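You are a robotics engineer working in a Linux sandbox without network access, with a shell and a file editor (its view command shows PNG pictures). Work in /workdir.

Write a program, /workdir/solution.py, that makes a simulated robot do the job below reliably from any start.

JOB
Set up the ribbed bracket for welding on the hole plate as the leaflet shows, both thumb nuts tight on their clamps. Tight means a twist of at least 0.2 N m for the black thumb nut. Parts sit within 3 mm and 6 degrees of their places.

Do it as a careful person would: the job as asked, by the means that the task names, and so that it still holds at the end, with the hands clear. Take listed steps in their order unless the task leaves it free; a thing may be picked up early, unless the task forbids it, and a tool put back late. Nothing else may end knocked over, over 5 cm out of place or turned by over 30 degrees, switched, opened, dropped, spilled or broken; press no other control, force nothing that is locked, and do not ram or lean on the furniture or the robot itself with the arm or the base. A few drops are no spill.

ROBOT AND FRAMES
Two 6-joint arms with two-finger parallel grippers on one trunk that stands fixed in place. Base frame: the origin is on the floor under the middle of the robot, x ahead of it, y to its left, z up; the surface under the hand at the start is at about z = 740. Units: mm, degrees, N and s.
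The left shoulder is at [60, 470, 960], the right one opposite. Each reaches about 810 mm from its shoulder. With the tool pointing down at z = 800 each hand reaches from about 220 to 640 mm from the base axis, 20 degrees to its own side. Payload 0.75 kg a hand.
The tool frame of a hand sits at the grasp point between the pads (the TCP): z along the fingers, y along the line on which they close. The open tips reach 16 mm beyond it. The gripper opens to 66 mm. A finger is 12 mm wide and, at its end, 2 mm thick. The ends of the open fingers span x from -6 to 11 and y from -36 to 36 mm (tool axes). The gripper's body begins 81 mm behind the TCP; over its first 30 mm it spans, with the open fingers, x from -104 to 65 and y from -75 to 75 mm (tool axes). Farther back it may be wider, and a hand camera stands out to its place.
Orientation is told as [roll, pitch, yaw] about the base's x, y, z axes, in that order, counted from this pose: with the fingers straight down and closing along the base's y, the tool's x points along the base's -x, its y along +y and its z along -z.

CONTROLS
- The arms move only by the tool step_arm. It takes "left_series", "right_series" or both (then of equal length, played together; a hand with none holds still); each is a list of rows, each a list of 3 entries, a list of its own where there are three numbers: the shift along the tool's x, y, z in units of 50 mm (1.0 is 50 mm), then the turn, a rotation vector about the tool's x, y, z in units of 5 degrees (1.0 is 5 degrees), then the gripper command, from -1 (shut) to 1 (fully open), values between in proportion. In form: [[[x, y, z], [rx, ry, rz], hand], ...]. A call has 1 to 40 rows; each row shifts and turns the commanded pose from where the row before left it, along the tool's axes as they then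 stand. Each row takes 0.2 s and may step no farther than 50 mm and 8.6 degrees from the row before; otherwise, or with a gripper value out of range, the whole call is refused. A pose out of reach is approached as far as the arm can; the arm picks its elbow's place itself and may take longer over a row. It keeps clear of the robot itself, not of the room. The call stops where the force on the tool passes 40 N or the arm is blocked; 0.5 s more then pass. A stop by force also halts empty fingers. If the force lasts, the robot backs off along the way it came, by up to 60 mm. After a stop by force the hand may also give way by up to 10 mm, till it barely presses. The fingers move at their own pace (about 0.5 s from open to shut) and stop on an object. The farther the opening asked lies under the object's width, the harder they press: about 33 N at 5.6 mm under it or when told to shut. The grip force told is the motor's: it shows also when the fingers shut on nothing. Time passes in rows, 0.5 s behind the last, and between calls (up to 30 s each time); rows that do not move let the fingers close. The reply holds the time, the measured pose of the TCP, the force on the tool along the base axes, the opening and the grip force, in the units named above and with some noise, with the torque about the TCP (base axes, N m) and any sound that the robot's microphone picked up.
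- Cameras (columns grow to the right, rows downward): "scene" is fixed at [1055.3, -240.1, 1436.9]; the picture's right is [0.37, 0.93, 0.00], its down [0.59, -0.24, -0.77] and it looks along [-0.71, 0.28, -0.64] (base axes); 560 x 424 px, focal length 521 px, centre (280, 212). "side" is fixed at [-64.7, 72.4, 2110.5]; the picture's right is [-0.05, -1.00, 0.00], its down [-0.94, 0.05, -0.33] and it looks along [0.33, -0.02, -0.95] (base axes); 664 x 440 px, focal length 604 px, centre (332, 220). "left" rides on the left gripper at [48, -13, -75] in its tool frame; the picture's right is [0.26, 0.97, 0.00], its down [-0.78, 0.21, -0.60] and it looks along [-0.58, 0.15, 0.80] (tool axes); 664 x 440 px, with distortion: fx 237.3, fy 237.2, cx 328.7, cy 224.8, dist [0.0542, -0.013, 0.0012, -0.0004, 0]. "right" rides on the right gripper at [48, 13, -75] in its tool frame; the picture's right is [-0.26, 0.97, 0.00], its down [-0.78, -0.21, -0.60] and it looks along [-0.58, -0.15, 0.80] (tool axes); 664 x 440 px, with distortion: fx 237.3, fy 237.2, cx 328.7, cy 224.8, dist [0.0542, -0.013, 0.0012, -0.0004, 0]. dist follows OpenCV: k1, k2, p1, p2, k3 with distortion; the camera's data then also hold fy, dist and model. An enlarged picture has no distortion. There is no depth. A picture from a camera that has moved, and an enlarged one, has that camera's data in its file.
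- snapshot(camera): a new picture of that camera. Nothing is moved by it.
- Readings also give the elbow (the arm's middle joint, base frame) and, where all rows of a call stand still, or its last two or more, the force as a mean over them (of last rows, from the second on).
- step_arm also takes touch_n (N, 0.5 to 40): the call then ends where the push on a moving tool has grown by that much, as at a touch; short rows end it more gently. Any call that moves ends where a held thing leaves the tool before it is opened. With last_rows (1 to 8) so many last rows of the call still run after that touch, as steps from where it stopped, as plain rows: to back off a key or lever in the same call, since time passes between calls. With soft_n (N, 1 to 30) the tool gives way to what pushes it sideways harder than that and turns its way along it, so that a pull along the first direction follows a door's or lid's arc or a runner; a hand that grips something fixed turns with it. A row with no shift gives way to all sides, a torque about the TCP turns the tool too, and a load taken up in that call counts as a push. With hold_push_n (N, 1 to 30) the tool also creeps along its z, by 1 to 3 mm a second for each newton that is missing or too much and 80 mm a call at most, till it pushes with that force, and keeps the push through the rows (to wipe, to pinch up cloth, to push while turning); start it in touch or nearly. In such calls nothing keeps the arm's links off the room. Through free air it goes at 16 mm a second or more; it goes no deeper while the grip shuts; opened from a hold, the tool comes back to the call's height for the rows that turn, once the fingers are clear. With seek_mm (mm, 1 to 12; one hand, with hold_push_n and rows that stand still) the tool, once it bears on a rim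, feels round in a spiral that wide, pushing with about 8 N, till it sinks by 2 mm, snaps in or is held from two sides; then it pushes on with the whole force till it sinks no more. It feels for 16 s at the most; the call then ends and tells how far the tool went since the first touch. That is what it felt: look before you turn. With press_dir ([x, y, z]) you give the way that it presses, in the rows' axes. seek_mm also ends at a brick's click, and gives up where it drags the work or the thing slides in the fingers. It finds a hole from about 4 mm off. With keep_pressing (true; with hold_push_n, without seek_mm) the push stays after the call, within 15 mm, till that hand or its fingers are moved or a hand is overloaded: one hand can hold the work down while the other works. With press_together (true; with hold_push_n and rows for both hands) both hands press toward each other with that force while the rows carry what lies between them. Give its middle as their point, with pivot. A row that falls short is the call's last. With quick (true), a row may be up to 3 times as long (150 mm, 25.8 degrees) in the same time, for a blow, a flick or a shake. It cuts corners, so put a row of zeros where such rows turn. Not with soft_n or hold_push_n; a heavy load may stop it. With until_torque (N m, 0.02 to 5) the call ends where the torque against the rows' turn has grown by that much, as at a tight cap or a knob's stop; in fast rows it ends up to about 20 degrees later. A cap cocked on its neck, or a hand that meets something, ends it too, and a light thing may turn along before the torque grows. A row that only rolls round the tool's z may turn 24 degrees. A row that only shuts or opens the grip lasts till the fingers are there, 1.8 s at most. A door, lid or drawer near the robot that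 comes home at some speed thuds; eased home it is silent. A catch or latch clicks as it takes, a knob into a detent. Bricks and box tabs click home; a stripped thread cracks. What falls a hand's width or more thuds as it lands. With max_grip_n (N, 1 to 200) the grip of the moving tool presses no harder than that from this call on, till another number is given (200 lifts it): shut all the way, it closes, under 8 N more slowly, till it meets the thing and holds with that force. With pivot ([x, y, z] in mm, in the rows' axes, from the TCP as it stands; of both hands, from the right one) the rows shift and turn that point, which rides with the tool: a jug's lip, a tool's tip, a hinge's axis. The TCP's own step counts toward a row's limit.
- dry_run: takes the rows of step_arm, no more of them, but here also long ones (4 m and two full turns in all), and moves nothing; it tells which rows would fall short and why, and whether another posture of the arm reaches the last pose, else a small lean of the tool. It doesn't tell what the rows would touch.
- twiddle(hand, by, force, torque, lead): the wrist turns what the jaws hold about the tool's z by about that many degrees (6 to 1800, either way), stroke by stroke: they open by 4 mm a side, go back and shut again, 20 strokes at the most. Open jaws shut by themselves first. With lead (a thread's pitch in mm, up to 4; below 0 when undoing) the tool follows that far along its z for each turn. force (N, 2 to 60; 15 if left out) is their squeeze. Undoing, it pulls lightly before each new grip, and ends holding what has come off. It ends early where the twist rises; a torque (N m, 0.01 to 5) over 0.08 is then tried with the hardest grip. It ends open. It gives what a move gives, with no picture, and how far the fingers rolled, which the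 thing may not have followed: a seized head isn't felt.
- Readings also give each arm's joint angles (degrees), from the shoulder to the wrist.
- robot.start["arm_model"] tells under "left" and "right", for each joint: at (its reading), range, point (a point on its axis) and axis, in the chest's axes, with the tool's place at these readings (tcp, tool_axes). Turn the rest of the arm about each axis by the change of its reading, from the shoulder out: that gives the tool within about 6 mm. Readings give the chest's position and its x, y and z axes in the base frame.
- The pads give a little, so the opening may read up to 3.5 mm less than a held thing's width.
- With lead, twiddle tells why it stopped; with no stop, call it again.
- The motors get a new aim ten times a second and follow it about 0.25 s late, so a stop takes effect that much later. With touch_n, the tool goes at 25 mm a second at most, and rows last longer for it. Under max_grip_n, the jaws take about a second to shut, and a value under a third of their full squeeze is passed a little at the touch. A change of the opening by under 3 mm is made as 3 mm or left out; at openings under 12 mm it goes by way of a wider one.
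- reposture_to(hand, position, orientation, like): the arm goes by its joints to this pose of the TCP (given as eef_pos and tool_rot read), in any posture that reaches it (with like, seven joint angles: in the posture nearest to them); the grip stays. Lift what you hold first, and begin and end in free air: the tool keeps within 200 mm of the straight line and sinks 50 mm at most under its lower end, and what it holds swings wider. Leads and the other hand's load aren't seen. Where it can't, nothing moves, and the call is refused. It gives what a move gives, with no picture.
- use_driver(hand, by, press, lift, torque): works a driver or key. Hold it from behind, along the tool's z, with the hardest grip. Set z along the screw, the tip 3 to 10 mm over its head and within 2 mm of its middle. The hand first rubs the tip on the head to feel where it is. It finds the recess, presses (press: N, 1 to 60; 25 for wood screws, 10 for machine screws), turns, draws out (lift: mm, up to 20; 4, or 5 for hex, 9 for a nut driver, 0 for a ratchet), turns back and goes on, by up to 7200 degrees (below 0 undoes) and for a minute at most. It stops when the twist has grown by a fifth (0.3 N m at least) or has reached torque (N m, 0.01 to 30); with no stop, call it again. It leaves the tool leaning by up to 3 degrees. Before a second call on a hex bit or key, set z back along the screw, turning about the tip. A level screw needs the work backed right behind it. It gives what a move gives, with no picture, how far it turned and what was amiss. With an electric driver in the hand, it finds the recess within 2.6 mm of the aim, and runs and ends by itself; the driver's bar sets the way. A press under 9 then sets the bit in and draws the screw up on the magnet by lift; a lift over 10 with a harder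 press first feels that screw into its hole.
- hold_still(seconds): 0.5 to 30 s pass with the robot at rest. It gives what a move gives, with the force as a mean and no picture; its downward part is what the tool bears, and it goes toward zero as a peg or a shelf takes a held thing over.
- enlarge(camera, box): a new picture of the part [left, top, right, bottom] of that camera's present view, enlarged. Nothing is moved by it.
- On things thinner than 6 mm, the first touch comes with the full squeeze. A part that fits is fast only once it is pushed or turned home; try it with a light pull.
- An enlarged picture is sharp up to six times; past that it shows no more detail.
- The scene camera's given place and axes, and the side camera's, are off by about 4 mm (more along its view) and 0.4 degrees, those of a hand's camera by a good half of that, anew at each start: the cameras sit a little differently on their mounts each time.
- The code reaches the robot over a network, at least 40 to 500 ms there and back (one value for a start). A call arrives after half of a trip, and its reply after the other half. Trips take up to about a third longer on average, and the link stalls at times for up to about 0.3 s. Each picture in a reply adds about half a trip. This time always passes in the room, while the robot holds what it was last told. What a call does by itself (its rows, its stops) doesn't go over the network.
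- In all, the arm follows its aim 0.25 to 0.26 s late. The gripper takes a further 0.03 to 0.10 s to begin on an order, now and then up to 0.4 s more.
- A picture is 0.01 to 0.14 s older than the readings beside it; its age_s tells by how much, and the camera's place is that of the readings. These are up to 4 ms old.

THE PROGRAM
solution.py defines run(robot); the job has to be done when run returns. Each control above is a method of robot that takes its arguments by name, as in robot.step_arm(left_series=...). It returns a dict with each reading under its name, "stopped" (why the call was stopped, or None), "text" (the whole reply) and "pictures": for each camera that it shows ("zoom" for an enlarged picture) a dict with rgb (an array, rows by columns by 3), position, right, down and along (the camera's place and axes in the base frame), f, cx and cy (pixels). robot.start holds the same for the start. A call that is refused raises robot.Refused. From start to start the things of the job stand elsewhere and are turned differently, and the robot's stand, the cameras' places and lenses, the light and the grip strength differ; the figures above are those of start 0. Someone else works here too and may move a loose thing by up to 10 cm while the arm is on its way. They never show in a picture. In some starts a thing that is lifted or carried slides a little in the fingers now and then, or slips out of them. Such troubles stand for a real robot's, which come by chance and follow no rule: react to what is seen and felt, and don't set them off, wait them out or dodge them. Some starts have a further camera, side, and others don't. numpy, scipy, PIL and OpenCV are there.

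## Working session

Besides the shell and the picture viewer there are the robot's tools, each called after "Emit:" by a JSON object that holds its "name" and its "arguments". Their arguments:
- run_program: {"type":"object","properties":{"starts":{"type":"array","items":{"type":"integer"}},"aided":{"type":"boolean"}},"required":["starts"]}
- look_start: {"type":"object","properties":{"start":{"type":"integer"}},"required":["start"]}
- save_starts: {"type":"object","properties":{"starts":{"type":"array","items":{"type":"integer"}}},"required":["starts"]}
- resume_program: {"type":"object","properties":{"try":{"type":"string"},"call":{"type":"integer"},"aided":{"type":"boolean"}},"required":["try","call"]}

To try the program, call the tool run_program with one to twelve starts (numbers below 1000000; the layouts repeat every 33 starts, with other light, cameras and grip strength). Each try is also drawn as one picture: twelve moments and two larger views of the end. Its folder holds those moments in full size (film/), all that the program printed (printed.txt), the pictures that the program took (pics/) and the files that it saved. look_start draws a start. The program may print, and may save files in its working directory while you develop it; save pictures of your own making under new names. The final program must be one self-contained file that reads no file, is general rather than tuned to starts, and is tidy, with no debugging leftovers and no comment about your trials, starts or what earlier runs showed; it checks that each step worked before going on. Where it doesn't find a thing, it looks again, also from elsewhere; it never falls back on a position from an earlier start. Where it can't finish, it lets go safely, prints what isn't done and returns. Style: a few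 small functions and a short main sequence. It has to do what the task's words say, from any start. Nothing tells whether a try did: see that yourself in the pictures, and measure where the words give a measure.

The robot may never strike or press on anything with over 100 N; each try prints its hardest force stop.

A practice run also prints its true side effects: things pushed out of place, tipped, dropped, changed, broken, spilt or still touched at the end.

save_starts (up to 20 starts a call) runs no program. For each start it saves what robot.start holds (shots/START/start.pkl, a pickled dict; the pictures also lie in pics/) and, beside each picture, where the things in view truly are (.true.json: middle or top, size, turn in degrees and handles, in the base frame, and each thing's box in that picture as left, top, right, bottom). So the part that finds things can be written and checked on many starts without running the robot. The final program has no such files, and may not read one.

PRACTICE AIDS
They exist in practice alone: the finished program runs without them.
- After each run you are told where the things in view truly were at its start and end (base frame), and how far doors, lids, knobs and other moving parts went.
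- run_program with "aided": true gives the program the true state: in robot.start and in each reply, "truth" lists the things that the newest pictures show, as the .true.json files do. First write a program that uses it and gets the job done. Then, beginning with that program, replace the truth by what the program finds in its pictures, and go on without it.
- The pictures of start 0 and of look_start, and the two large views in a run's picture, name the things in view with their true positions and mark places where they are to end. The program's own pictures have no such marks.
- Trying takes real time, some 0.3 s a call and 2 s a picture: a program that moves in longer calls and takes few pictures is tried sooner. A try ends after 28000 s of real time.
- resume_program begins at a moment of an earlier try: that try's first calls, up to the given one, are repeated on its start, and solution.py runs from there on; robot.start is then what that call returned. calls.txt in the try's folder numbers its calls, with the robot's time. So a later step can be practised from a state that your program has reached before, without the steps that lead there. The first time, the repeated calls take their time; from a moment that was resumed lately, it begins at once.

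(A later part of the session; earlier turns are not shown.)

```bash
cd /workdir; cat src/c_vision.py
```

```text
# ---------------------------------------------------------------- pictures and model fitting

BINS = 8
RANDOM = np.random.default_rng(1)


class View:
    """An undistorted picture, where it was taken from, and which of it the robot's blocks (sets of corners) hide."""

    def __init__(self, picture, pose, blocks=()):
        self.rgb, self.pose = picture["rgb"], pose
        self.f, self.centre = picture["f"], np.array([picture["cx"], picture["cy"]]) - 0.5
        self.image = cv2.GaussianBlur(np.log(self.rgb.astype(np.float32) + 30), (0, 0), 0.9)
        self.clear, self.maps = self.mask(blocks, 2 + int(self.f / 80)), {}

    def mask(self, blocks, rim):
        """A picture of 0 where the blocks are, with a rim of so many pixels, and of 1 elsewhere."""
        mask = np.pad(np.ones(np.subtract(self.rgb.shape[:2], 6), np.uint8), 3)
        for corners in blocks:
            if apply(inv(self.pose), corners)[:, 2].min() > 5:
                hull = cv2.convexHull(self.pixels(corners).astype(np.int32))
                cv2.polylines(cv2.fillConvexPoly(mask, hull, 0), [hull], True, 0, rim)
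        return mask

    def pixels(self, points):
        local = apply(inv(self.pose), points)
        return local[..., :2] / np.maximum(local[..., 2:], 1.0) * self.f + self.centre

    def index(self, pixels):
        rows, cols = self.clear.shape
        return (pixels[..., 1] + 0.5).clip(0, rows - 1).astype(int), (pixels[..., 0] + 0.5).clip(0, cols - 1).astype(int)

    def sees(self, points):
        return self.clear[self.index(self.pixels(points))] > 0

    def misses(self, blocks, points):
        """Which of the points are not in line with any of the blocks."""
        return self.mask(blocks, 3)[self.index(self.pixels(points))] > 0

    def colours(self, points):
        return np.exp(self.image[self.index(self.pixels(points))]) - 29

    def scale(self, point):
        """Pixels to the mm."""
        return self.f / norm(point - self.pose[:3, 3])

    def edge_map(self, slack):
        """For each direction, how clear an edge lies within slack pixels: 0 to 255."""
        if 0 not in self.maps:
            dx, dy = cv2.Sobel(self.image, -1, 1, 0) / 8, cv2.Sobel(self.image, -1, 0, 1) / 8
            xx, xy, yy = (cv2.GaussianBlur((a * b).mean(2), (0, 0), 0.8) for a, b in ((dx, dx), (dx, dy), (dy, dy)))
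            power = np.sqrt(np.hypot(xx - yy, 2 * xy))
            sharp = np.maximum(power - cv2.GaussianBlur(power, (0, 0), 2.5) - 0.4 * np.median(power), 0)
            twice = np.arctan2(2 * xy, xx - yy)
            clarity = 255 * sharp / (sharp + 0.006) * self.clear
            self.maps[0] = [(clarity * np.maximum(np.cos(twice - 2 * np.pi * k / BINS), 0) ** 2).astype(np.uint8) for k in range(BINS)]
        if slack not in self.maps:
            disc = cv2.getStructuringElement(cv2.MORPH_ELLIPSE, (2 * slack - 1,) * 2)
            self.maps[slack] = np.stack([cv2.GaussianBlur(cv2.dilate(m, disc), (0, 0), 0.6 * slack) for m in self.maps[0]])
        return self.maps[slack]

    def nearest_edges(self, pixels, normals, reach):
        """Offset along the normal to the nearest edge, and that edge's strength from 0 to 1."""
        steps = np.arange(-reach - 4, reach + 4.1, 0.5)
        lines = pixels[:, None] + steps[:, None] * normals[:, None]
        across = normals[:, None, ::-1] * [1, -1]
        profile = sum(cv2.remap(self.image, (lines + k * across).astype(np.float32), None, cv2.INTER_LINEAR,
                                borderMode=cv2.BORDER_REPLICATE) for k in (-1.5, 0, 1.5)) / 3
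        slope = np.sqrt(((profile[:, 2:] - profile[:, :-2]) ** 2).mean(2))
        left, mid, right = slope[:, 6:-8], slope[:, 7:-7], slope[:, 8:-6]
        sharp = np.maximum(mid - np.minimum(slope[:, 1:-13], slope[:, 13:-1]) - 0.002, 0)
        strength = sharp / (sharp + 0.008) * ((mid >= left) & (mid > right))
        offsets = steps[8:-8] + 0.25 * (left - right) / np.minimum(left - 2 * mid + right, -1e-9)
        best = np.argmax(strength * np.exp(-(steps[8:-8] / reach) ** 2), axis=1)
        rows = np.arange(len(pixels))
        return offsets[rows, best].clip(-reach, reach), strength[rows, best]


def visible_edges(view, bodies, others=(), most=1200):
    """Points, pixels and picture normals of those edges of the bodies (shape, pose) that the view should show."""
    eye, found = view.pose[:3, 3], []
    for shape, pose in bodies:
        edges, local_eye = shape.edges, apply(inv(pose), eye)
        sight = local_eye - edges[:, :3]
        first, second = (sight * edges[:, 6:9]).sum(1) > 0, (sight * edges[:, 9:12]).sum(1) > 0
        edges = edges[np.where(edges[:, 12] > 0, first | second, first ^ second)]
        lifted = edges[:, :3] + 0.3 * unit(edges[:, 6:9] + edges[:, 9:12])
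        found.append(np.c_[apply(pose, edges[:, :3]), edges[:, 3:6] @ pose[:3, :3].T, apply(pose, lifted)])
    found = np.vstack(found)
    pixels = view.pixels(found[:, :3])
    along = view.pixels(found[:, :3] + found[:, 3:6]) - pixels
    length = norm(along, axis=1)
    keep = np.flatnonzero((view.clear[view.index(pixels)] > 0) & (RANDOM.random(len(found)) < length / min(1.5, np.median(length))))
    keep = thinned(keep, 2 * most)
    for shape, pose in [*bodies, *others]:
        keep = keep[~shape.hides(pose, found[keep, 6:], eye)]
    keep = thinned(keep, most)
    return found[keep, :3], pixels[keep], unit(along[keep])[:, ::-1] * [1, -1]


def thinned(items, most):
    return items[np.linspace(0, len(items) - 1, min(most, len(items))).astype(int)]


def direction_bins(normals):
    return np.round(np.arctan2(normals[..., 1], normals[..., 0]) / np.pi * BINS).astype(int) % BINS


def pixel_rates(view, points, about, spread):
    """How the points' pixels move with each column of spread, a step (shift, rotation vector) of one sigma."""
    moves = spread[:3].T + np.cross(np.radians(spread[3:].T), (points - about)[:, None])
    return (view.pixels(points[:, None] + 0.01 * moves) - view.pixels(points)[:, None]) / 0.01


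def search_steps(view, pixels, normals, rates):
    """The few steps, in sigmas, that lay the most edge samples on edges: a coarse-to-fine random search."""
    size, bins = rates.shape[1], direction_bins(normals)
    flat = rates.transpose(1, 0, 2).reshape(size, -1).astype(np.float32)
    metric = flat @ flat.T / len(pixels)
    width = np.sqrt(np.trace(metric))
    steps = np.vstack([np.zeros(size), RANDOM.normal(size=(int(np.clip(6 * width ** 2, 200, 2500)), size)) * 1.2])
    for slack in [s for s in (13, 8, 5, 3, 2, 1) if s <= max(2.0, width / 2.5)]:
        for _ in range(2):
            spots = pixels.astype(np.float32) + (steps.astype(np.float32) @ flat).reshape(len(steps), -1, 2)
            scores = view.edge_map(slack)[(bins, *view.index(spots))].mean(1) / 255 - 0.004 * (steps ** 2).sum(1)
            best = distinct(steps[np.argsort(-scores)[:250]], metric, slack, 8)
            jitter = np.linalg.cholesky(inv(metric * size / slack ** 2 + 2 * np.eye(size)))
            steps = np.vstack([best, *(b + RANDOM.normal(size=(70, size)) @ jitter.T for b in best)])
    return best[:3]


def distinct(steps, metric, apart, count):
    kept = []
    while len(steps) and len(kept) < count:
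        kept.append(steps[0])
        away = steps - steps[0]
        steps = steps[((away @ metric) * away).sum(1) > apart ** 2]
    return np.array(kept)


class Fit:
    """A step in sigmas of a spread, the weight (inverse covariance) that backs it, and the share of edges confirmed."""

    def __init__(self, about, spread, step=np.zeros(6), weight=np.eye(6), score=0.0, count=0):
        self.about, self.spread, self.step, self.weight, self.score, self.count = about, spread, step, weight, score, count
        self.motion = motion(spread @ step, about)


def share_confirmed(pixels, normals, confirmed):
    """The mean over edge samples: edges that fall together count once, and it takes edges that run in all directions."""
    weights = 1 / cKDTree(pixels).query_ball_point(pixels, max(3, 24 * norm(pixels.std(0)) / len(pixels)), return_length=True)
    share, facing = np.average(confirmed, weights=weights), (circle(2)[:20:3] @ normals.T) ** 4 * weights / weights.sum()
    return min(share, 0.2 + ((facing @ confirmed + 0.03 * share) / (facing.sum(1) + 0.03)).min())


def settle_fit(view, bodies, others, about, spread, step):
    """Least squares on the nearest edges, from the given step in sigmas."""
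    for reach in (3.0, 2.0):
        moved = motion(spread @ step, about)
        points, _, normals = visible_edges(view, [(shape, moved @ pose) for shape, pose in bodies], others)
        if len(points) < 12:
            return Fit(about, spread)
        points = apply(inv(moved), points)
        for _ in range(3):
            now = apply(motion(spread @ step, about), points)
            offsets, strength = view.nearest_edges(view.pixels(now), normals, reach)
            rates = (pixel_rates(view, now, about + spread[:3] @ step, spread) * normals[:, None]).sum(2)
            trust = strength / (1 + (offsets / (0.35 * reach)) ** 2) ** 2 * min(1, 300 / len(points))
            weight = (rates.T * trust) @ rates + np.eye(6)
            step = step + np.linalg.solve(weight, (rates.T * trust) @ offsets - step)
    score = share_confirmed(view.pixels(now), normals, strength * np.exp(-offsets ** 2))
    return Fit(about, spread, step, weight, score - 0.002 * step @ step, len(points))


def fit(view, bodies, about, spread, others=()):
    """Move the bodies as one, within the doubt given as spread about a point, till their edges lie on the picture's."""
    points, pixels, normals = visible_edges(view, bodies, others, most=200)
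    if len(points) < 12:
        return Fit(about, spread)
    steps = search_steps(view, pixels, normals, pixel_rates(view, points, about, spread))
    return max((settle_fit(view, bodies, others, about, spread, step) for step in steps), key=lambda f: f.score)


def fused(fits):
    """What fits of the same thing in different views tell together."""
    weight = sum(f.weight - np.eye(6) for f in fits) + np.eye(6)
    step = np.linalg.solve(weight, sum(f.weight @ f.step for f in fits))
    return Fit(fits[0].about, fits[0].spread, step, weight, np.mean([f.score for f in fits]), sum(f.count for f in fits))


def sweep(view, shape, attitudes, spots, cell, landing=None):
    """Lay the shape in each attitude on each of the spots, a cell apart; the best (score, pose) of each neighbourhood.

    If given, landing(attitude, spots) tells at which heights. A shape that would be seen edge-on is left out.
    """
    tiles = spots[:, :2] // (30 + shape.radius) @ [1000, 1]
    found = []
    for tile in np.unique(tiles):
        near, options = spots[tiles == tile], []
        centre = near.mean(0)
        edge_map = view.edge_map(min((2, 3, 5, 8, 13), key=lambda s: abs(s - 0.7 * cell * view.scale(centre))))
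        for attitude in attitudes:
            points, pixels, normals = visible_edges(view, [(shape, shift(*centre) @ attitude)], most=80)
            if landing:
                near[:, 2] = landing(attitude, near)
            if len(points) >= 12 and min(cv2.minAreaRect(pixels.astype(np.float32))[1]) > 12 * view.scale(centre):
                bins, index = direction_bins(normals), view.index(view.pixels(points + (near - centre)[:, None]))
                scores = (edge_map[(bins, *index)] - 0.4 * edge_map[(bins - BINS // 2, *index)]).mean(1) / 255
                options.append((scores.max(), shift(*near[scores.argmax()]) @ attitude))
        found += sorted(options, key=lambda option: -option[0])[:2]
    return sorted(found, key=lambda option: -option[0])


def grid(low, high, cell, z=0.0):
    x, y = np.meshgrid(*(np.arange(a, b, cell) for a, b in zip(low, high)))
    return np.c_[x.ravel(), y.ravel(), np.full(x.size, z)]


def camera_pose(picture):
    return frame(Rotation.from_matrix(np.c_[picture["right"], picture["down"], picture["along"]]).as_matrix(), picture["position"])


def picture_of(robot, camera, pose, points):
    """An enlarged picture that takes in the points, from the camera that stands at the pose."""
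    lens, local = robot.start["pictures"][camera], apply(inv(pose), points)
    size = np.array(lens["rgb"].shape[1::-1])
    pixels = (local[:, :2] / np.maximum(local[:, 2:], 1.0) * lens["f"] * 1.02 + [lens["cx"], lens["cy"]]).clip(0, size)
    half = size / 2 * np.clip(((np.ptp(pixels, axis=0) + 16) / size).max(), 1 / 6, 1)
    centre = np.clip((pixels.min(0) + pixels.max(0)) / 2, half, size - half)
    return robot.enlarge(camera=camera, box=[round(v) for v in (*(centre - half), *(centre + half))])["pictures"]["zoom"]
```

```bash
cd /workdir; cat src/f_find.py
```

```text
# ---------------------------------------------------------------- finding the parts

PASSES = (True, 0.53), (True, 0.4), (False, 0.28)  # whether a part has to lie apart from known things, and the score it needs
TILTS = (turn(1, np.arange(-28, 29, 4))[:, None] @ turn(0, np.arange(-44, 45, 4))).reshape(-1, 4, 4)


def has_tint(colours, tint):
    red, green, blue = np.moveaxis(np.log(colours + 8), -1, 0)
    warm, yellow = red - green, green - blue
    grey = warm + yellow < 0.2
    return {"brass": yellow - warm > np.where(green > 5.45, 0.11, 0.2), "copper": (warm > 0.3) | (green > 5.35) & (yellow > 0.06),
            "orange": warm > 0.32, "steel": grey & (green > 4.0), "black": grey & (green < 5.0)}[tint]


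def resting_doubt(kind, pose, sideways):
    """How far a part that was seen to rest in a pose may be from it; a flat one that lies askew may be tilted quite otherwise."""
    upright = spins_freely(kind, pose) or in_rack(kind, pose)
    tilt = 4 + kind.flat * min(6, *(20 * norm(np.cross(pose[2, :3], rest[2, :3])) for rest in kind.rests))
    turns = (0.6, 0.6, 0.01 if spins_freely(kind, pose) else 1.5) if upright else (tilt, tilt, 1.5 * sideways)
    return doubt((sideways, sideways, 1.5 if upright else 1 + kind.shape.radius / 25), turns)


def usualness(pose):
    return 1 if pose[2, 2] > 0.9 else 0.87


def shows(view, kind, pose):
    return view.sees(apply(pose, thinned(kind.shape.solid, 80))).mean() > 0.55


def stands_out(view, kind, pose):
    """From 0.4 to 1: how well the part's colour fills its outline, and ends there; a sheet on edge mirrors the table."""
    if on_edge(kind, pose):
        return 0.85
    inside, middle = apply(pose, thinned(kind.shape.solid, 80)), apply(pose, kind.shape.middle)
    rim = apply(pose, kind.shape.corners)
    rim = rim[cv2.convexHull(view.pixels(rim).astype(np.float32), returnPoints=False)[:, 0]]
    outward = unit(np.cross(np.cross(middle - view.pose[:3, 3], rim - middle), middle - view.pose[:3, 3]))
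    filled, spilled = (has_tint(view.colours(p[view.sees(p)]), kind.tint).sum() / max(view.sees(p).sum(), 1) for p in (inside, rim + 4 * outward))
    return 0.4 + 0.6 * min(filled / 0.8, 1) * (1 - (1 if into_leaflet(middle[None]) else 0.6) * spilled)


def landing_height(kind, relief, attitude, spots):
    """How high a flat part comes to lie if it is lowered on the spots; pins may pass through its holes."""
    points = thinned(kind.shape.solid, 200)
    points = apply(attitude, points[(norm(points[:, None] - kind.holes, axis=2) > 15).all(1)])
    return (relief.height(spots[..., None, :] + points) - points[..., 2]).max(-1)


def tipped(kind, relief, pose):
    """The pose into which a flat part tips from a level one, till its middle is lowest."""
    middle, heading = apply(pose, kind.shape.middle), turn(2, np.degrees(np.arctan2(pose[1, 0], pose[0, 0])))
    attitudes = heading @ TILTS @ inv(heading) @ shift(*-middle) @ pose
    heights = landing_height(kind, relief, attitudes, middle) + angle(TILTS[:, 2, :3], UP) / 30
    return shift(*middle[:2], heights.min()) @ attitudes[heights.argmin()]


def guesses(view, kind, relief, area, known):
    """The most likely poses of a kind of part in a view; given blocks around the known things, only those apart from them."""
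    small = kind.shape.radius < 50
    spots = grid(*area, 3 if small else 6)
    heights = relief.height(spots, 1)
    spots[:, 2] = heights if small else np.maximum(heights - 4, TABLE + 6)
    spots, found = spots[view.sees(spots) & view.misses([LEAFLET_BLOCK], spots) & ((heights < TABLE + 12) | (not known))], []
    landing = partial(landing_height, kind, relief) if kind.flat and not known else None

    def around(centres, diameter):
        return centres[:, None] + np.c_[circle(diameter)[::5], np.zeros(8)]
    for rest in kind.rests:
        likely, middle = spots, apply(rest, kind.shape.middle)
        if usualness(rest) < 1 and not landing:
            likely = likely[(relief.height(around(likely, 24)) > likely[:, 2:] - 3).all(1)]
        if not on_edge(kind, rest):
            likely = likely[has_tint(view.colours(around(likely + middle, 12 if small else 40)), kind.tint).sum(1) >= 5]
        if known and small:
            likely = likely[view.misses(known, likely + middle)]
        elif known:
            likely = likely[has_tint(view.colours(around(likely + middle, 110)), kind.tint).sum(1) <= 6]
        yaws = [0] if spins_freely(kind, rest) else np.arange(0, 360, 15) if small else np.arange(0, 180 if usualness(rest) == 1 else 360, 7.5)
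        options = sweep(view, kind.shape, turn(2, yaws) @ rest, likely, 3 if small else 6, landing)
        for score, pose in [option for option in options if shows(view, kind, option[1])][:10]:
            score *= usualness(pose) * stands_out(view, kind, pose) ** 2
            found.append((score, pose, view))
            if landing and rest is kind.rests[0] and norm(gap(pose, other := tipped(kind, relief, pose))[3:]) > 5:
                found.append((score, other, view))
    return found


def judge(views, kind, pose, others):
    """How well the views that show a part confirm it in a pose, and that pose as they see it."""
    middle, body = apply(pose, kind.shape.middle), [(kind.shape, pose)]
    showing = [view for view in views if shows(view, kind, pose)]
    fits = [fit(view, body, middle, doubt(2, 0.3), others) for view in showing]
    weights = [min(f.count, 150) for f in fits]
    if sum(weights) < 25:
        return 0, pose
    scores = [f.score * stands_out(view, kind, f.motion @ pose) for f, view in zip(fits, showing)]
    return usualness(pose) * np.dot(scores, weights) / (sum(weights) + 12), fused(fits).motion @ pose


def ruled_out(cell, kind, pose):
    """Whether a pose is taken by something else, or has been looked at closely in vain."""
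    inside = apply(pose, thinned(kind.shape.solid, 200))
    return (sum(max(misfit(kind, pose, phantom)) < 9 for phantom in cell.phantoms.get(kind, [])) > 1
            or any((shape.distance(apply(inv(there), inside)) < 0).mean() > 0.15 for shape, there in cell.bodies()))


def shortlist(cell, kind, ranked, most):
    """Of guesses in their order, the few poses that fit best; no spot gets more than so many tries."""
    fits, tried = [], np.zeros((0, 3))
    for _, pose, view in ranked:
        middle = apply(pose, kind.shape.middle)
        if len(fits) < 10 + 2 * most and (norm(tried - middle, axis=1) < 0.8 * kind.shape.radius).sum() < most and not ruled_out(cell, kind, pose):
            found, tried = fit(view, [(kind.shape, pose)], middle, resting_doubt(kind, pose, 3.5)), np.vstack([tried, middle])
            fits.append((found.score * usualness(pose) * stands_out(view, kind, found.motion @ pose), found.motion @ pose))
    return [pose for score, pose in sorted(fits, key=lambda pair: -pair[0])[:9] if score > 0.22]


def sightings(cell, kind, views, area, apart, least, hints=()):
    """The best score and pose at which the views show a lost part of the kind, time after time; hints are poses worth a try."""
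    racked = apart and kind.name in RACK_SLOTS and all(part.last_pose is None for part in cell.parts if part.kind is kind)
    known = [*FURNITURE_BLOCKS * (kind.tint in ("steel", "black")), *(apply(pose, shape.corners) for shape, pose in cell.bodies())]
    rankings = [sorted((guess for view in views for guess in guesses(view, kind, cell.relief(), area, blocks)), key=lambda guess: -guess[0])
                for blocks in ([] if racked else [known] if apart else [known, []])]
    options = [judge(views, kind, pose, cell.bodies()) for pose in (*RACK_SLOTS.get(kind.name, []), *hints)]
    while True:
        options += [judge(views, kind, pose, cell.bodies()) for ranked, most in zip(rankings, (4, 20 if kind.flat else 6))
                    for pose in shortlist(cell, kind, ranked, most)]
        options = sorted((option for option in options if not ruled_out(cell, kind, option[1])), key=lambda option: -option[0])
        for score, pose in options[:8]:  #D
            note("option", kind.name, score, apply(pose, kind.shape.middle), pose[:3, 2])  #D
        if not options or options[0][0] < (0.22 if racked else least):
            return
        yield options[0]
```

```bash
cd /workdir; cat src/d_arm.py
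```

```text
# ---------------------------------------------------------------- the arms

UPPER_ARM, FOREARM = 305.8, 300.0
AXES, LINKS = (2, 1, 1, 0, 1, 0), (0, 0, UPPER_ARM, FOREARM, 0, 0)
HAND = frame([[0, 0, 1], [0, 1, 0], [-1, 0, 0]], (199.8, 0, 0))
JOINT_LOW, JOINT_HIGH = np.array([-110, -150, 19, -135, 11, -162]), np.array([110, -9.5, 152, 135, 119, 162])
JOINT_EASE = np.array([10, 10, 40, 50, 22, 30])
PARKED = np.array([0.0, -100, 105, 0, 85, 0])
MASSES = [(1, 200, 0.8), (2, 170, 0.7), (5, 80, 0.8)]  # link, mm along it, kg
BALLS = np.array([(1, x, 0, 0, 55) for x in range(60, 310, 60)] + [(2, x, 0, 0, 42) for x in range(50, 301, 50)]
                 + [(6, 0, 0, -2, 37), (6, 0, 0, -150, 48), (6, -75, 0, -112, 46)]
                 + [(6, 0, y, z, 42) for y in (-36, 36) for z in (-48, -90)])  # link, place on it, radius
SAG = np.array([0, 0.15, 0.135, 0.9, 0.5, 0])  # degrees per N m of the arm's own weight
GIVE = np.array([1.3, 0.28, 0.15, 1.0, 1.0, 5.5])  # degrees per N m of load
FRICTION = np.array([0.14, 0.15, 0.33, 0.12, 0.13, 0.07])  # degrees by which a joint trails
FRICTION_RISE = np.array([0, 0.09, 0, 0, 0, 0])  # more of them per N m
MODEL_DOUBT = np.r_[8, 8, 8, 0.15, 0.15, 0.6, [2.0] * 6, 0, 0.05, 0.08, 0.15, 0.15, 0, 2, 2, 2, 0.4, 0.4, 0.4]
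LOCAL_DOUBT = np.r_[[0.4] * 3, [0.12] * 3]


def chain(q):
    """The frames of the six joints and of the tool, from the shoulder."""
    frames = [SAME]
    for axis, link, degrees in zip(AXES, LINKS, np.moveaxis(q, -1, 0)):
        frames.append(frames[-1] @ shift(link, 0, 0) @ turn(axis, degrees))
    return np.stack([*frames[1:], frames[-1] @ HAND], -3)


def joints_for(tool):
    """The inverse of chain; out of reach the elbow comes out straight."""
    wrist = tool @ inv(HAND)
    x, y, z = np.moveaxis(wrist[..., :3, 3], -1, 0)
    reach = np.sqrt(x * x + y * y + z * z).clip(10, UPPER_ARM + FOREARM - 0.01)
    lift = np.arctan2(z, np.hypot(x, y)) + np.arccos((UPPER_ARM ** 2 + reach ** 2 - FOREARM ** 2) / (2 * UPPER_ARM * reach))
    bend = np.arccos((reach ** 2 - UPPER_ARM ** 2 - FOREARM ** 2) / (2 * UPPER_ARM * FOREARM))
    waist = np.arctan2(y, x)
    m = turn(1, np.degrees(lift - bend)) @ turn(2, -np.degrees(waist)) @ wrist
    return np.degrees(np.stack([waist, -lift, bend, np.arctan2(m[..., 1, 0], -m[..., 2, 0]),
                                np.arccos(m[..., 0, 0].clip(-1, 1)), np.arctan2(m[..., 0, 1], m[..., 0, 2])], -1))


def torques(q, load):
    """Gravity's torques on the joints in N m: of the arm's own weight, and of a load in kg at the tool."""
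    frames = chain(q)
    levers = np.stack([np.cross(UP, frames[..., k, :3, axis]) for k, axis in enumerate(AXES)], -2) * -0.00981

    def weight_at(link, along):
        point = frames[..., link, :3, 3] + along * frames[..., link, :3, 0]
        return ((point[..., None, :] - frames[..., :6, :3, 3]) * levers).sum(-1) * (np.arange(6) <= link)
    return sum(kg * weight_at(link, along) for link, along, kg in MASSES), load * weight_at(6, 0)


def strain(q):
    """How awkward a posture is: 0 at ease, endless beyond the joints' useful range."""
    room = np.minimum(q - JOINT_LOW, JOINT_HIGH - q)
    return np.where((room < 0).any(-1), np.inf, 3 * (ramp(-room, -JOINT_EASE, 0) ** 2).sum(-1))


def within_range(q):
    """Postures cut back to the joints' range; an arm that is too straight keeps its aim."""
    missing = (JOINT_LOW[2] - 2 - q[..., 2:3]).clip(0)
    return (q + missing * [0, -0.5, 1, 0, -0.5, 0]).clip(JOINT_LOW - 2, JOINT_HIGH + 2)


def stairs(start, path, straight):
    """A path in pieces such that, where the elbow is straighter than given, it waits while the shoulder rises.

    If it bent at the same time, the friction of the two joints would read as a blow on the tool.
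    """
    steps = np.diff(path, axis=0, prepend=[start])
    hard, pieces = (steps[:, 1] < -0.01) & (steps[:, 2] > 0.01) & (path[:, 2] < straight), []
    for rows in np.split(np.arange(len(path)), np.flatnonzero(np.diff(hard)) + 1):
        piece, before = path[rows], path[rows[0]] - steps[rows[0]]
        if hard[rows[0]]:
            pieces.append(piece + np.outer(piece[:, 2] - before[2], [0, 0, -1, 0, np.cos(np.radians(before[3])), 0]))
            piece = paced(np.array([pieces[-1][-1], piece[-1]]), 20)
        pieces.append(piece)
    return pieces


def paced(path, pace):
    """A path of the joints cut into rows of at most pace mm, with a gentle start and stop."""
    tools = chain(path)[:, 6]
    steps = inv(tools[:-1]) @ tools[1:]
    rows = np.maximum(norm(steps[:, :3, 3], axis=1) / pace, norm(rotvec(steps[:, :3, :3]), axis=1) / 7.5)
    lengths = np.r_[0, np.cumsum(rows + 1e-9)]
    count = min(int(lengths[-1]) + 3, int(3 * lengths[-1]) + 1)
    speeds = np.minimum(np.minimum(np.arange(count), np.arange(count)[::-1]) + 1, 3)
    return np.stack([np.interp(np.cumsum(speeds) / speeds.sum() * lengths[-1], lengths, joint) for joint in path.T], 1)


def between(start, end, shares):
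    step = gap(start, end)
    return np.array([frame(rot(share * step[3:]) @ start[:3, :3], start[:3, 3] + share * step[:3]) for share in shares])


class Arm:
    """One arm: a model of where its tool truly is, and a controller that allows for its sag and friction."""

    def __init__(self, robot, name):
        self.robot, self.name, self.side = robot, name, 1 if name == "left" else -1
        self.shoulder = shift(60, 470 * self.side, 960)
        self.base = shift(-500, 0, -765)
        self.command = self.part = self.grasp = self.hold = self.first_hold = self.other = None
        self.errors, self.covariance = np.zeros(30), np.diag(np.r_[MODEL_DOUBT, LOCAL_DOUBT] ** 2)
        self.trim, self.opening, self.load = np.zeros(6), OPEN, 0.0
        self.read(robot.start)
        self.checked_at, self.in_step = self.q, False
        self.mount = self.told_mount = inv(self.reading) @ camera_pose(robot.start["pictures"][name])

    def call(self, control, **arguments):
        """Use one of the robot's controls and take both arms' readings from the reply."""
        try:
            reply = getattr(self.robot, control)(**arguments)
        except self.robot.Refused as refusal:
            raise Mishap(f"the {self.name} arm refused a move: {refusal}")
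        self.read(reply)
        self.other.read(reply)
        short = "out of reach" in reply["text"]
        if reply["stopped"] or short:
            self.command = self.shoulder @ chain(self.q - SAG * torques(self.q, 0)[0])[6]
            self.trim, self.in_step = np.zeros(6), False
        for arm in (self, self.other):
            if arm.part and arm.width < arm.grasp.width / 2 - 0.5:
                part = arm.forget_part()
                part.lose()
                raise Mishap(f"the {part.kind.name} slipped out of the fingers")
        if short:
            raise Mishap(f"the {self.name} arm cannot reach there")
        if reply["stopped"]:
            hard = any(int(force) > 44 for force in re.findall(r"(\d+) N", reply["stopped"]))
            raise (Mishap if hard else Halt)(f"the {self.name} arm was {reply['stopped']}")

    def take_part(self, part, hold):
        self.part, self.hold, self.first_hold = part, hold, hold

    def forget_part(self):
        """Note that the held part is now on its own, where the hand has it."""
        part, self.part, self.load = self.part, None, 0.0
        part.pose = self.pose @ self.hold
        return part

    def read(self, reply):
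        axes = Rotation.from_euler("xyz", reply[self.name + "_tool_rot"], degrees=True).as_matrix()
        self.reading = frame(axes, reply[self.name + "_eef_pos"]) @ DOWN
        self.q = joints_for(inv(self.shoulder) @ self.reading)
        self.width, self.force = reply[self.name + "_gripper_width"], np.array(reply[self.name + "_contact_force"])
        self.twist = reply[self.name + "_torque"][2]

    def bends(self, q, errors):
        return errors[6:12] + errors[12:18] * sum(torques(q, self.load))

    def frames(self, q, errors=None):
        """Where the joints and the tool truly are at these readings."""
        errors = self.errors if errors is None else errors
        frames = motion(errors[:6]) @ self.base @ self.shoulder @ chain(q + self.bends(q, errors))
        frames[..., 6, :, :] = frames[..., 6, :, :] @ motion(errors[18:24] + errors[24:])
        return frames

    @property
    def pose(self):
        return self.frames(self.q)[6]

    def solve(self, tool):
        """The readings at which the tool truly has this pose."""
        errors = self.errors
        true = joints_for(inv(motion(errors[:6]) @ self.base @ self.shoulder) @ tool @ inv(motion(errors[18:24] + errors[24:])))
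        q = true - self.bends(true - errors[6:12], errors)
        return np.where(true[..., 2:3] < 5, true, q)

    def balls(self, q):
        """Centres and radii of balls that cover the arm and what it holds."""
        held = apply(self.hold, thinned(self.part.kind.shape.corners, 16)) if self.part else []
        balls = np.vstack([BALLS, *((6, *point, 12) for point in held)])
        frames = self.frames(q)[..., balls[:, 0].astype(int), :3, :]
        return (frames @ np.c_[balls[:, 1:4], np.ones(len(balls))][..., None])[..., 0], balls[:, 4]

    def blocks(self):
        """Sets of corners that cover the gripper and the forearm."""
        pose, cube = self.pose, 36 * np.array(list(itertools.product((-1, 1), repeat=3)))
        return ([apply(pose, corners + [0, side * self.width / 2, 0]) for corners, side in BLOCKS]
                + [centre + cube for centre in self.balls(self.q)[0][:11]])

    def picture(self, points):
        return picture_of(self.robot, self.name, self.pose @ self.mount, points)

    def find_fingertips(self):
        """Learn how the camera truly sits on the hand, from its own open fingertips."""
        tips = Fingertips()
        view = View(self.picture(apply(self.pose, tips.edges[:, :3] * 1.2)), self.told_mount)
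        found = fit(view, [(tips, SAME)], self.told_mount[:3, 3], doubt(2.5, 0.25))
        note("fingertips", self.name, found, view, [(tips, SAME)])  #D
        self.mount = inv(found.motion) @ self.told_mount
        return found.score > 0.6

    def sighting(self, errors, camera):
        """The step by which the world would seem moved, seen from the camera's pose, if the model had these errors."""
        return gap(SAME, camera @ inv(self.frames(self.q, errors)[6] @ self.mount))

    def sighting_rates(self, errors, camera):
        here = self.sighting(errors, camera)
        return np.array([self.sighting(errors + nudge, camera) - here for nudge in np.eye(30) * 0.01]).T / 0.01

    def register(self, view, bodies, others=(), least=0.4):
        """Fit the known bodies in the view; if they are there, correct the view's pose and the arm's model."""
        fade = np.r_[np.ones(24), [np.exp(-norm(self.q - self.checked_at) / 25)] * 6]
        start, covariance = self.errors * fade, self.covariance * np.outer(fade, fade)
        covariance[24:, 24:] += np.diag(LOCAL_DOUBT ** 2 * (1.1 - fade[24:] ** 2))
        rates = self.sighting_rates(start, view.pose)
        spread = 1.5 * np.linalg.cholesky(rates @ covariance @ rates.T)
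        found = fit(view, bodies, np.zeros(3), spread, others)
        note("register", self.name, found, view, bodies, others)  #D
        if found.score < least or found.count < 60:
            return False
        errors, noise = start, spread @ inv(found.weight) @ spread.T
        for _ in range(3):
            rates = self.sighting_rates(errors, view.pose)
            gain = covariance @ rates.T @ inv(rates @ covariance @ rates.T + noise)
            errors = start + gain @ (spread @ found.step - self.sighting(errors, view.pose) + rates @ (errors - start))
        self.errors, self.covariance, self.checked_at = errors, covariance - gain @ rates @ covariance, self.q
        view.pose = inv(found.motion) @ view.pose
        return True

    def reposture(self, q):
        """Go to a posture through free air; after that the commanded pose is known, unless the move was stopped."""
        self.command, self.trim, self.in_step = self.shoulder @ chain(self.neutral(q))[6], np.zeros(6), True
        angles = Rotation.from_matrix((self.command @ DOWN)[:3, :3]).as_euler("xyz", degrees=True)
        like = np.insert(q * [-self.side, 1, 1, -self.side, 1, -self.side] + [0, 78.8, 11.2, 0, 0, 0], 2, 0)
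        with suppress(Halt):
            self.call("reposture_to", hand=self.name, position=self.command[:3, 3].tolist(), orientation=angles.tolist(), like=like.tolist())

    def neutral(self, q, press=0.0):
        """The order that balances the arm at q, pressing down with so many newtons."""
        own, load = torques(q, self.load - press / 9.81)
        return q - SAG * own - GIVE * load

    def order(self, aims):
        """Send the arm through these joint orders, a row each."""
        rows, grip = [], float(2 * self.opening / OPEN - 1)
        for aim in self.shoulder @ chain(np.array(aims))[:, 6]:
            aim = motion(self.trim, aim[:3, 3]) @ aim
            step = gap(SAME, inv(self.command) @ aim)
            for pose in between(self.command, aim, np.linspace(0, 1, int(max(norm(step[:3]) / 49, norm(step[3:]) / 8.5)) + 2)[1:]):
                step, self.command = gap(SAME, inv(self.command) @ pose), pose
                rows.append([(step[:3] / 50).tolist(), (step[3:] / 5).tolist(), grip])
        for first in range(0, len(rows), 40):
            self.call("step_arm", **{self.name + "_series": rows[first:first + 40]})

    def stirred(self, path):
        """For each joint, how surely it has to move to follow a path."""
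        return np.tanh((abs(path - self.q).max(0) / 0.1) ** 3)

    def lead(self, path, press=0.0):
        """Lead the joints along a path, ahead of them by their friction.

        While the shoulder raises a load, an idle elbow leans into its friction the same way, or the load would read far too large.
        """
        ways = np.tanh(np.diff(path, axis=0, prepend=[self.q]) / 0.02)
        ways[-1] = np.tanh((path[-1] - (path[-4] if len(path) > 3 else self.q)) / 0.02)
        friction = FRICTION + FRICTION_RISE * abs(sum(torques(path, self.load)))
        ways *= self.stirred(path)
        if self.load > 0.15:
            ways[(ways[:, 1] < -0.5) & (ways[:, 2] < 0.5) & (path[:, 2] < 55), 2] = -1 if self.in_step else -1.6
        aims = self.neutral(path, press) + friction * ways
        self.order([*aims, aims[-1]])

    def learn(self, aim, stirred):
        """Trim later orders by a share of what the joints that moved through free air have missed their aim by."""
        miss = (aim - self.q).clip(-2, 2)
        step = (miss - (0.6 if self.in_step else 0.3) * miss.clip(-1, 1)) * stirred
        self.trim = self.trim + gap(*chain(np.array([self.q, self.q + step]))[:, 6])

    def follow(self, path, free=True, press=0.0):
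        """Go along a path of the joints, more gently after a stop; in free air, learn from where they land."""
        before = self.q  #D
        stirred = self.stirred(path)
        for stops in range(4):
            try:
                for piece in stairs(self.q, path, 44 + 15 * stops):
                    self.lead(piece, press)
                break
            except Halt:
                if stops == 3:
                    raise
                path = paced(np.vstack([self.q, path[norm(path - self.q, axis=1).argmin():]]), 15 - 5 * stops)
        trace(self, before, path, free)  #D
        if free:
            self.learn(path[-1], stirred)

    def line(self, start, end):
        return self.solve(between(start, end, np.linspace(0, 1, 12)))

    def move(self, tool, pace=30.0, free=True, press=0.0):
        """Move the tool in a straight line."""
        path = self.line(self.pose, tool)
        if abs(path - path.clip(JOINT_LOW, JOINT_HIGH)).max() > 6:
            raise Mishap(f"the {self.name} arm cannot reach there")
        self.follow(paced(path, pace), free, press)

    def settle(self, tool, points, sideways, upward, free=True):
        """Nudge the tool till the points on it are that near their places; tells the miss as a share of that."""
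        for tries_left in (3, 2, 1, 0):
            misses = abs(apply(tool, points) - apply(self.pose, points))
            miss = max(norm(misses[:, :2], axis=1).max() / sideways, misses[:, 2].max() / upward)
            note("settle", self.name, tries_left, miss, gap(self.pose, tool))  #D
            if miss < 1 or not tries_left:
                return miss
            self.move(tool, 10, free)

    def relax(self):
        """Stay, with no more push on the joints than bears the arm and its load."""
        self.order([self.neutral(self.q)])

    def grip(self, opening):
        """Set the opening, and wait till the fingers are there or have met something."""
        self.opening, before = opening, self.width
        for _ in range(3):
            with suppress(Halt):
                if abs(self.width - opening) > 2:
                    self.call("step_arm", **{self.name + "_series": [[[0, 0, 0], [0, 0, 0], float(2 * opening / OPEN - 1)]]})
                if abs(self.width - before) > 1:
                    return
```

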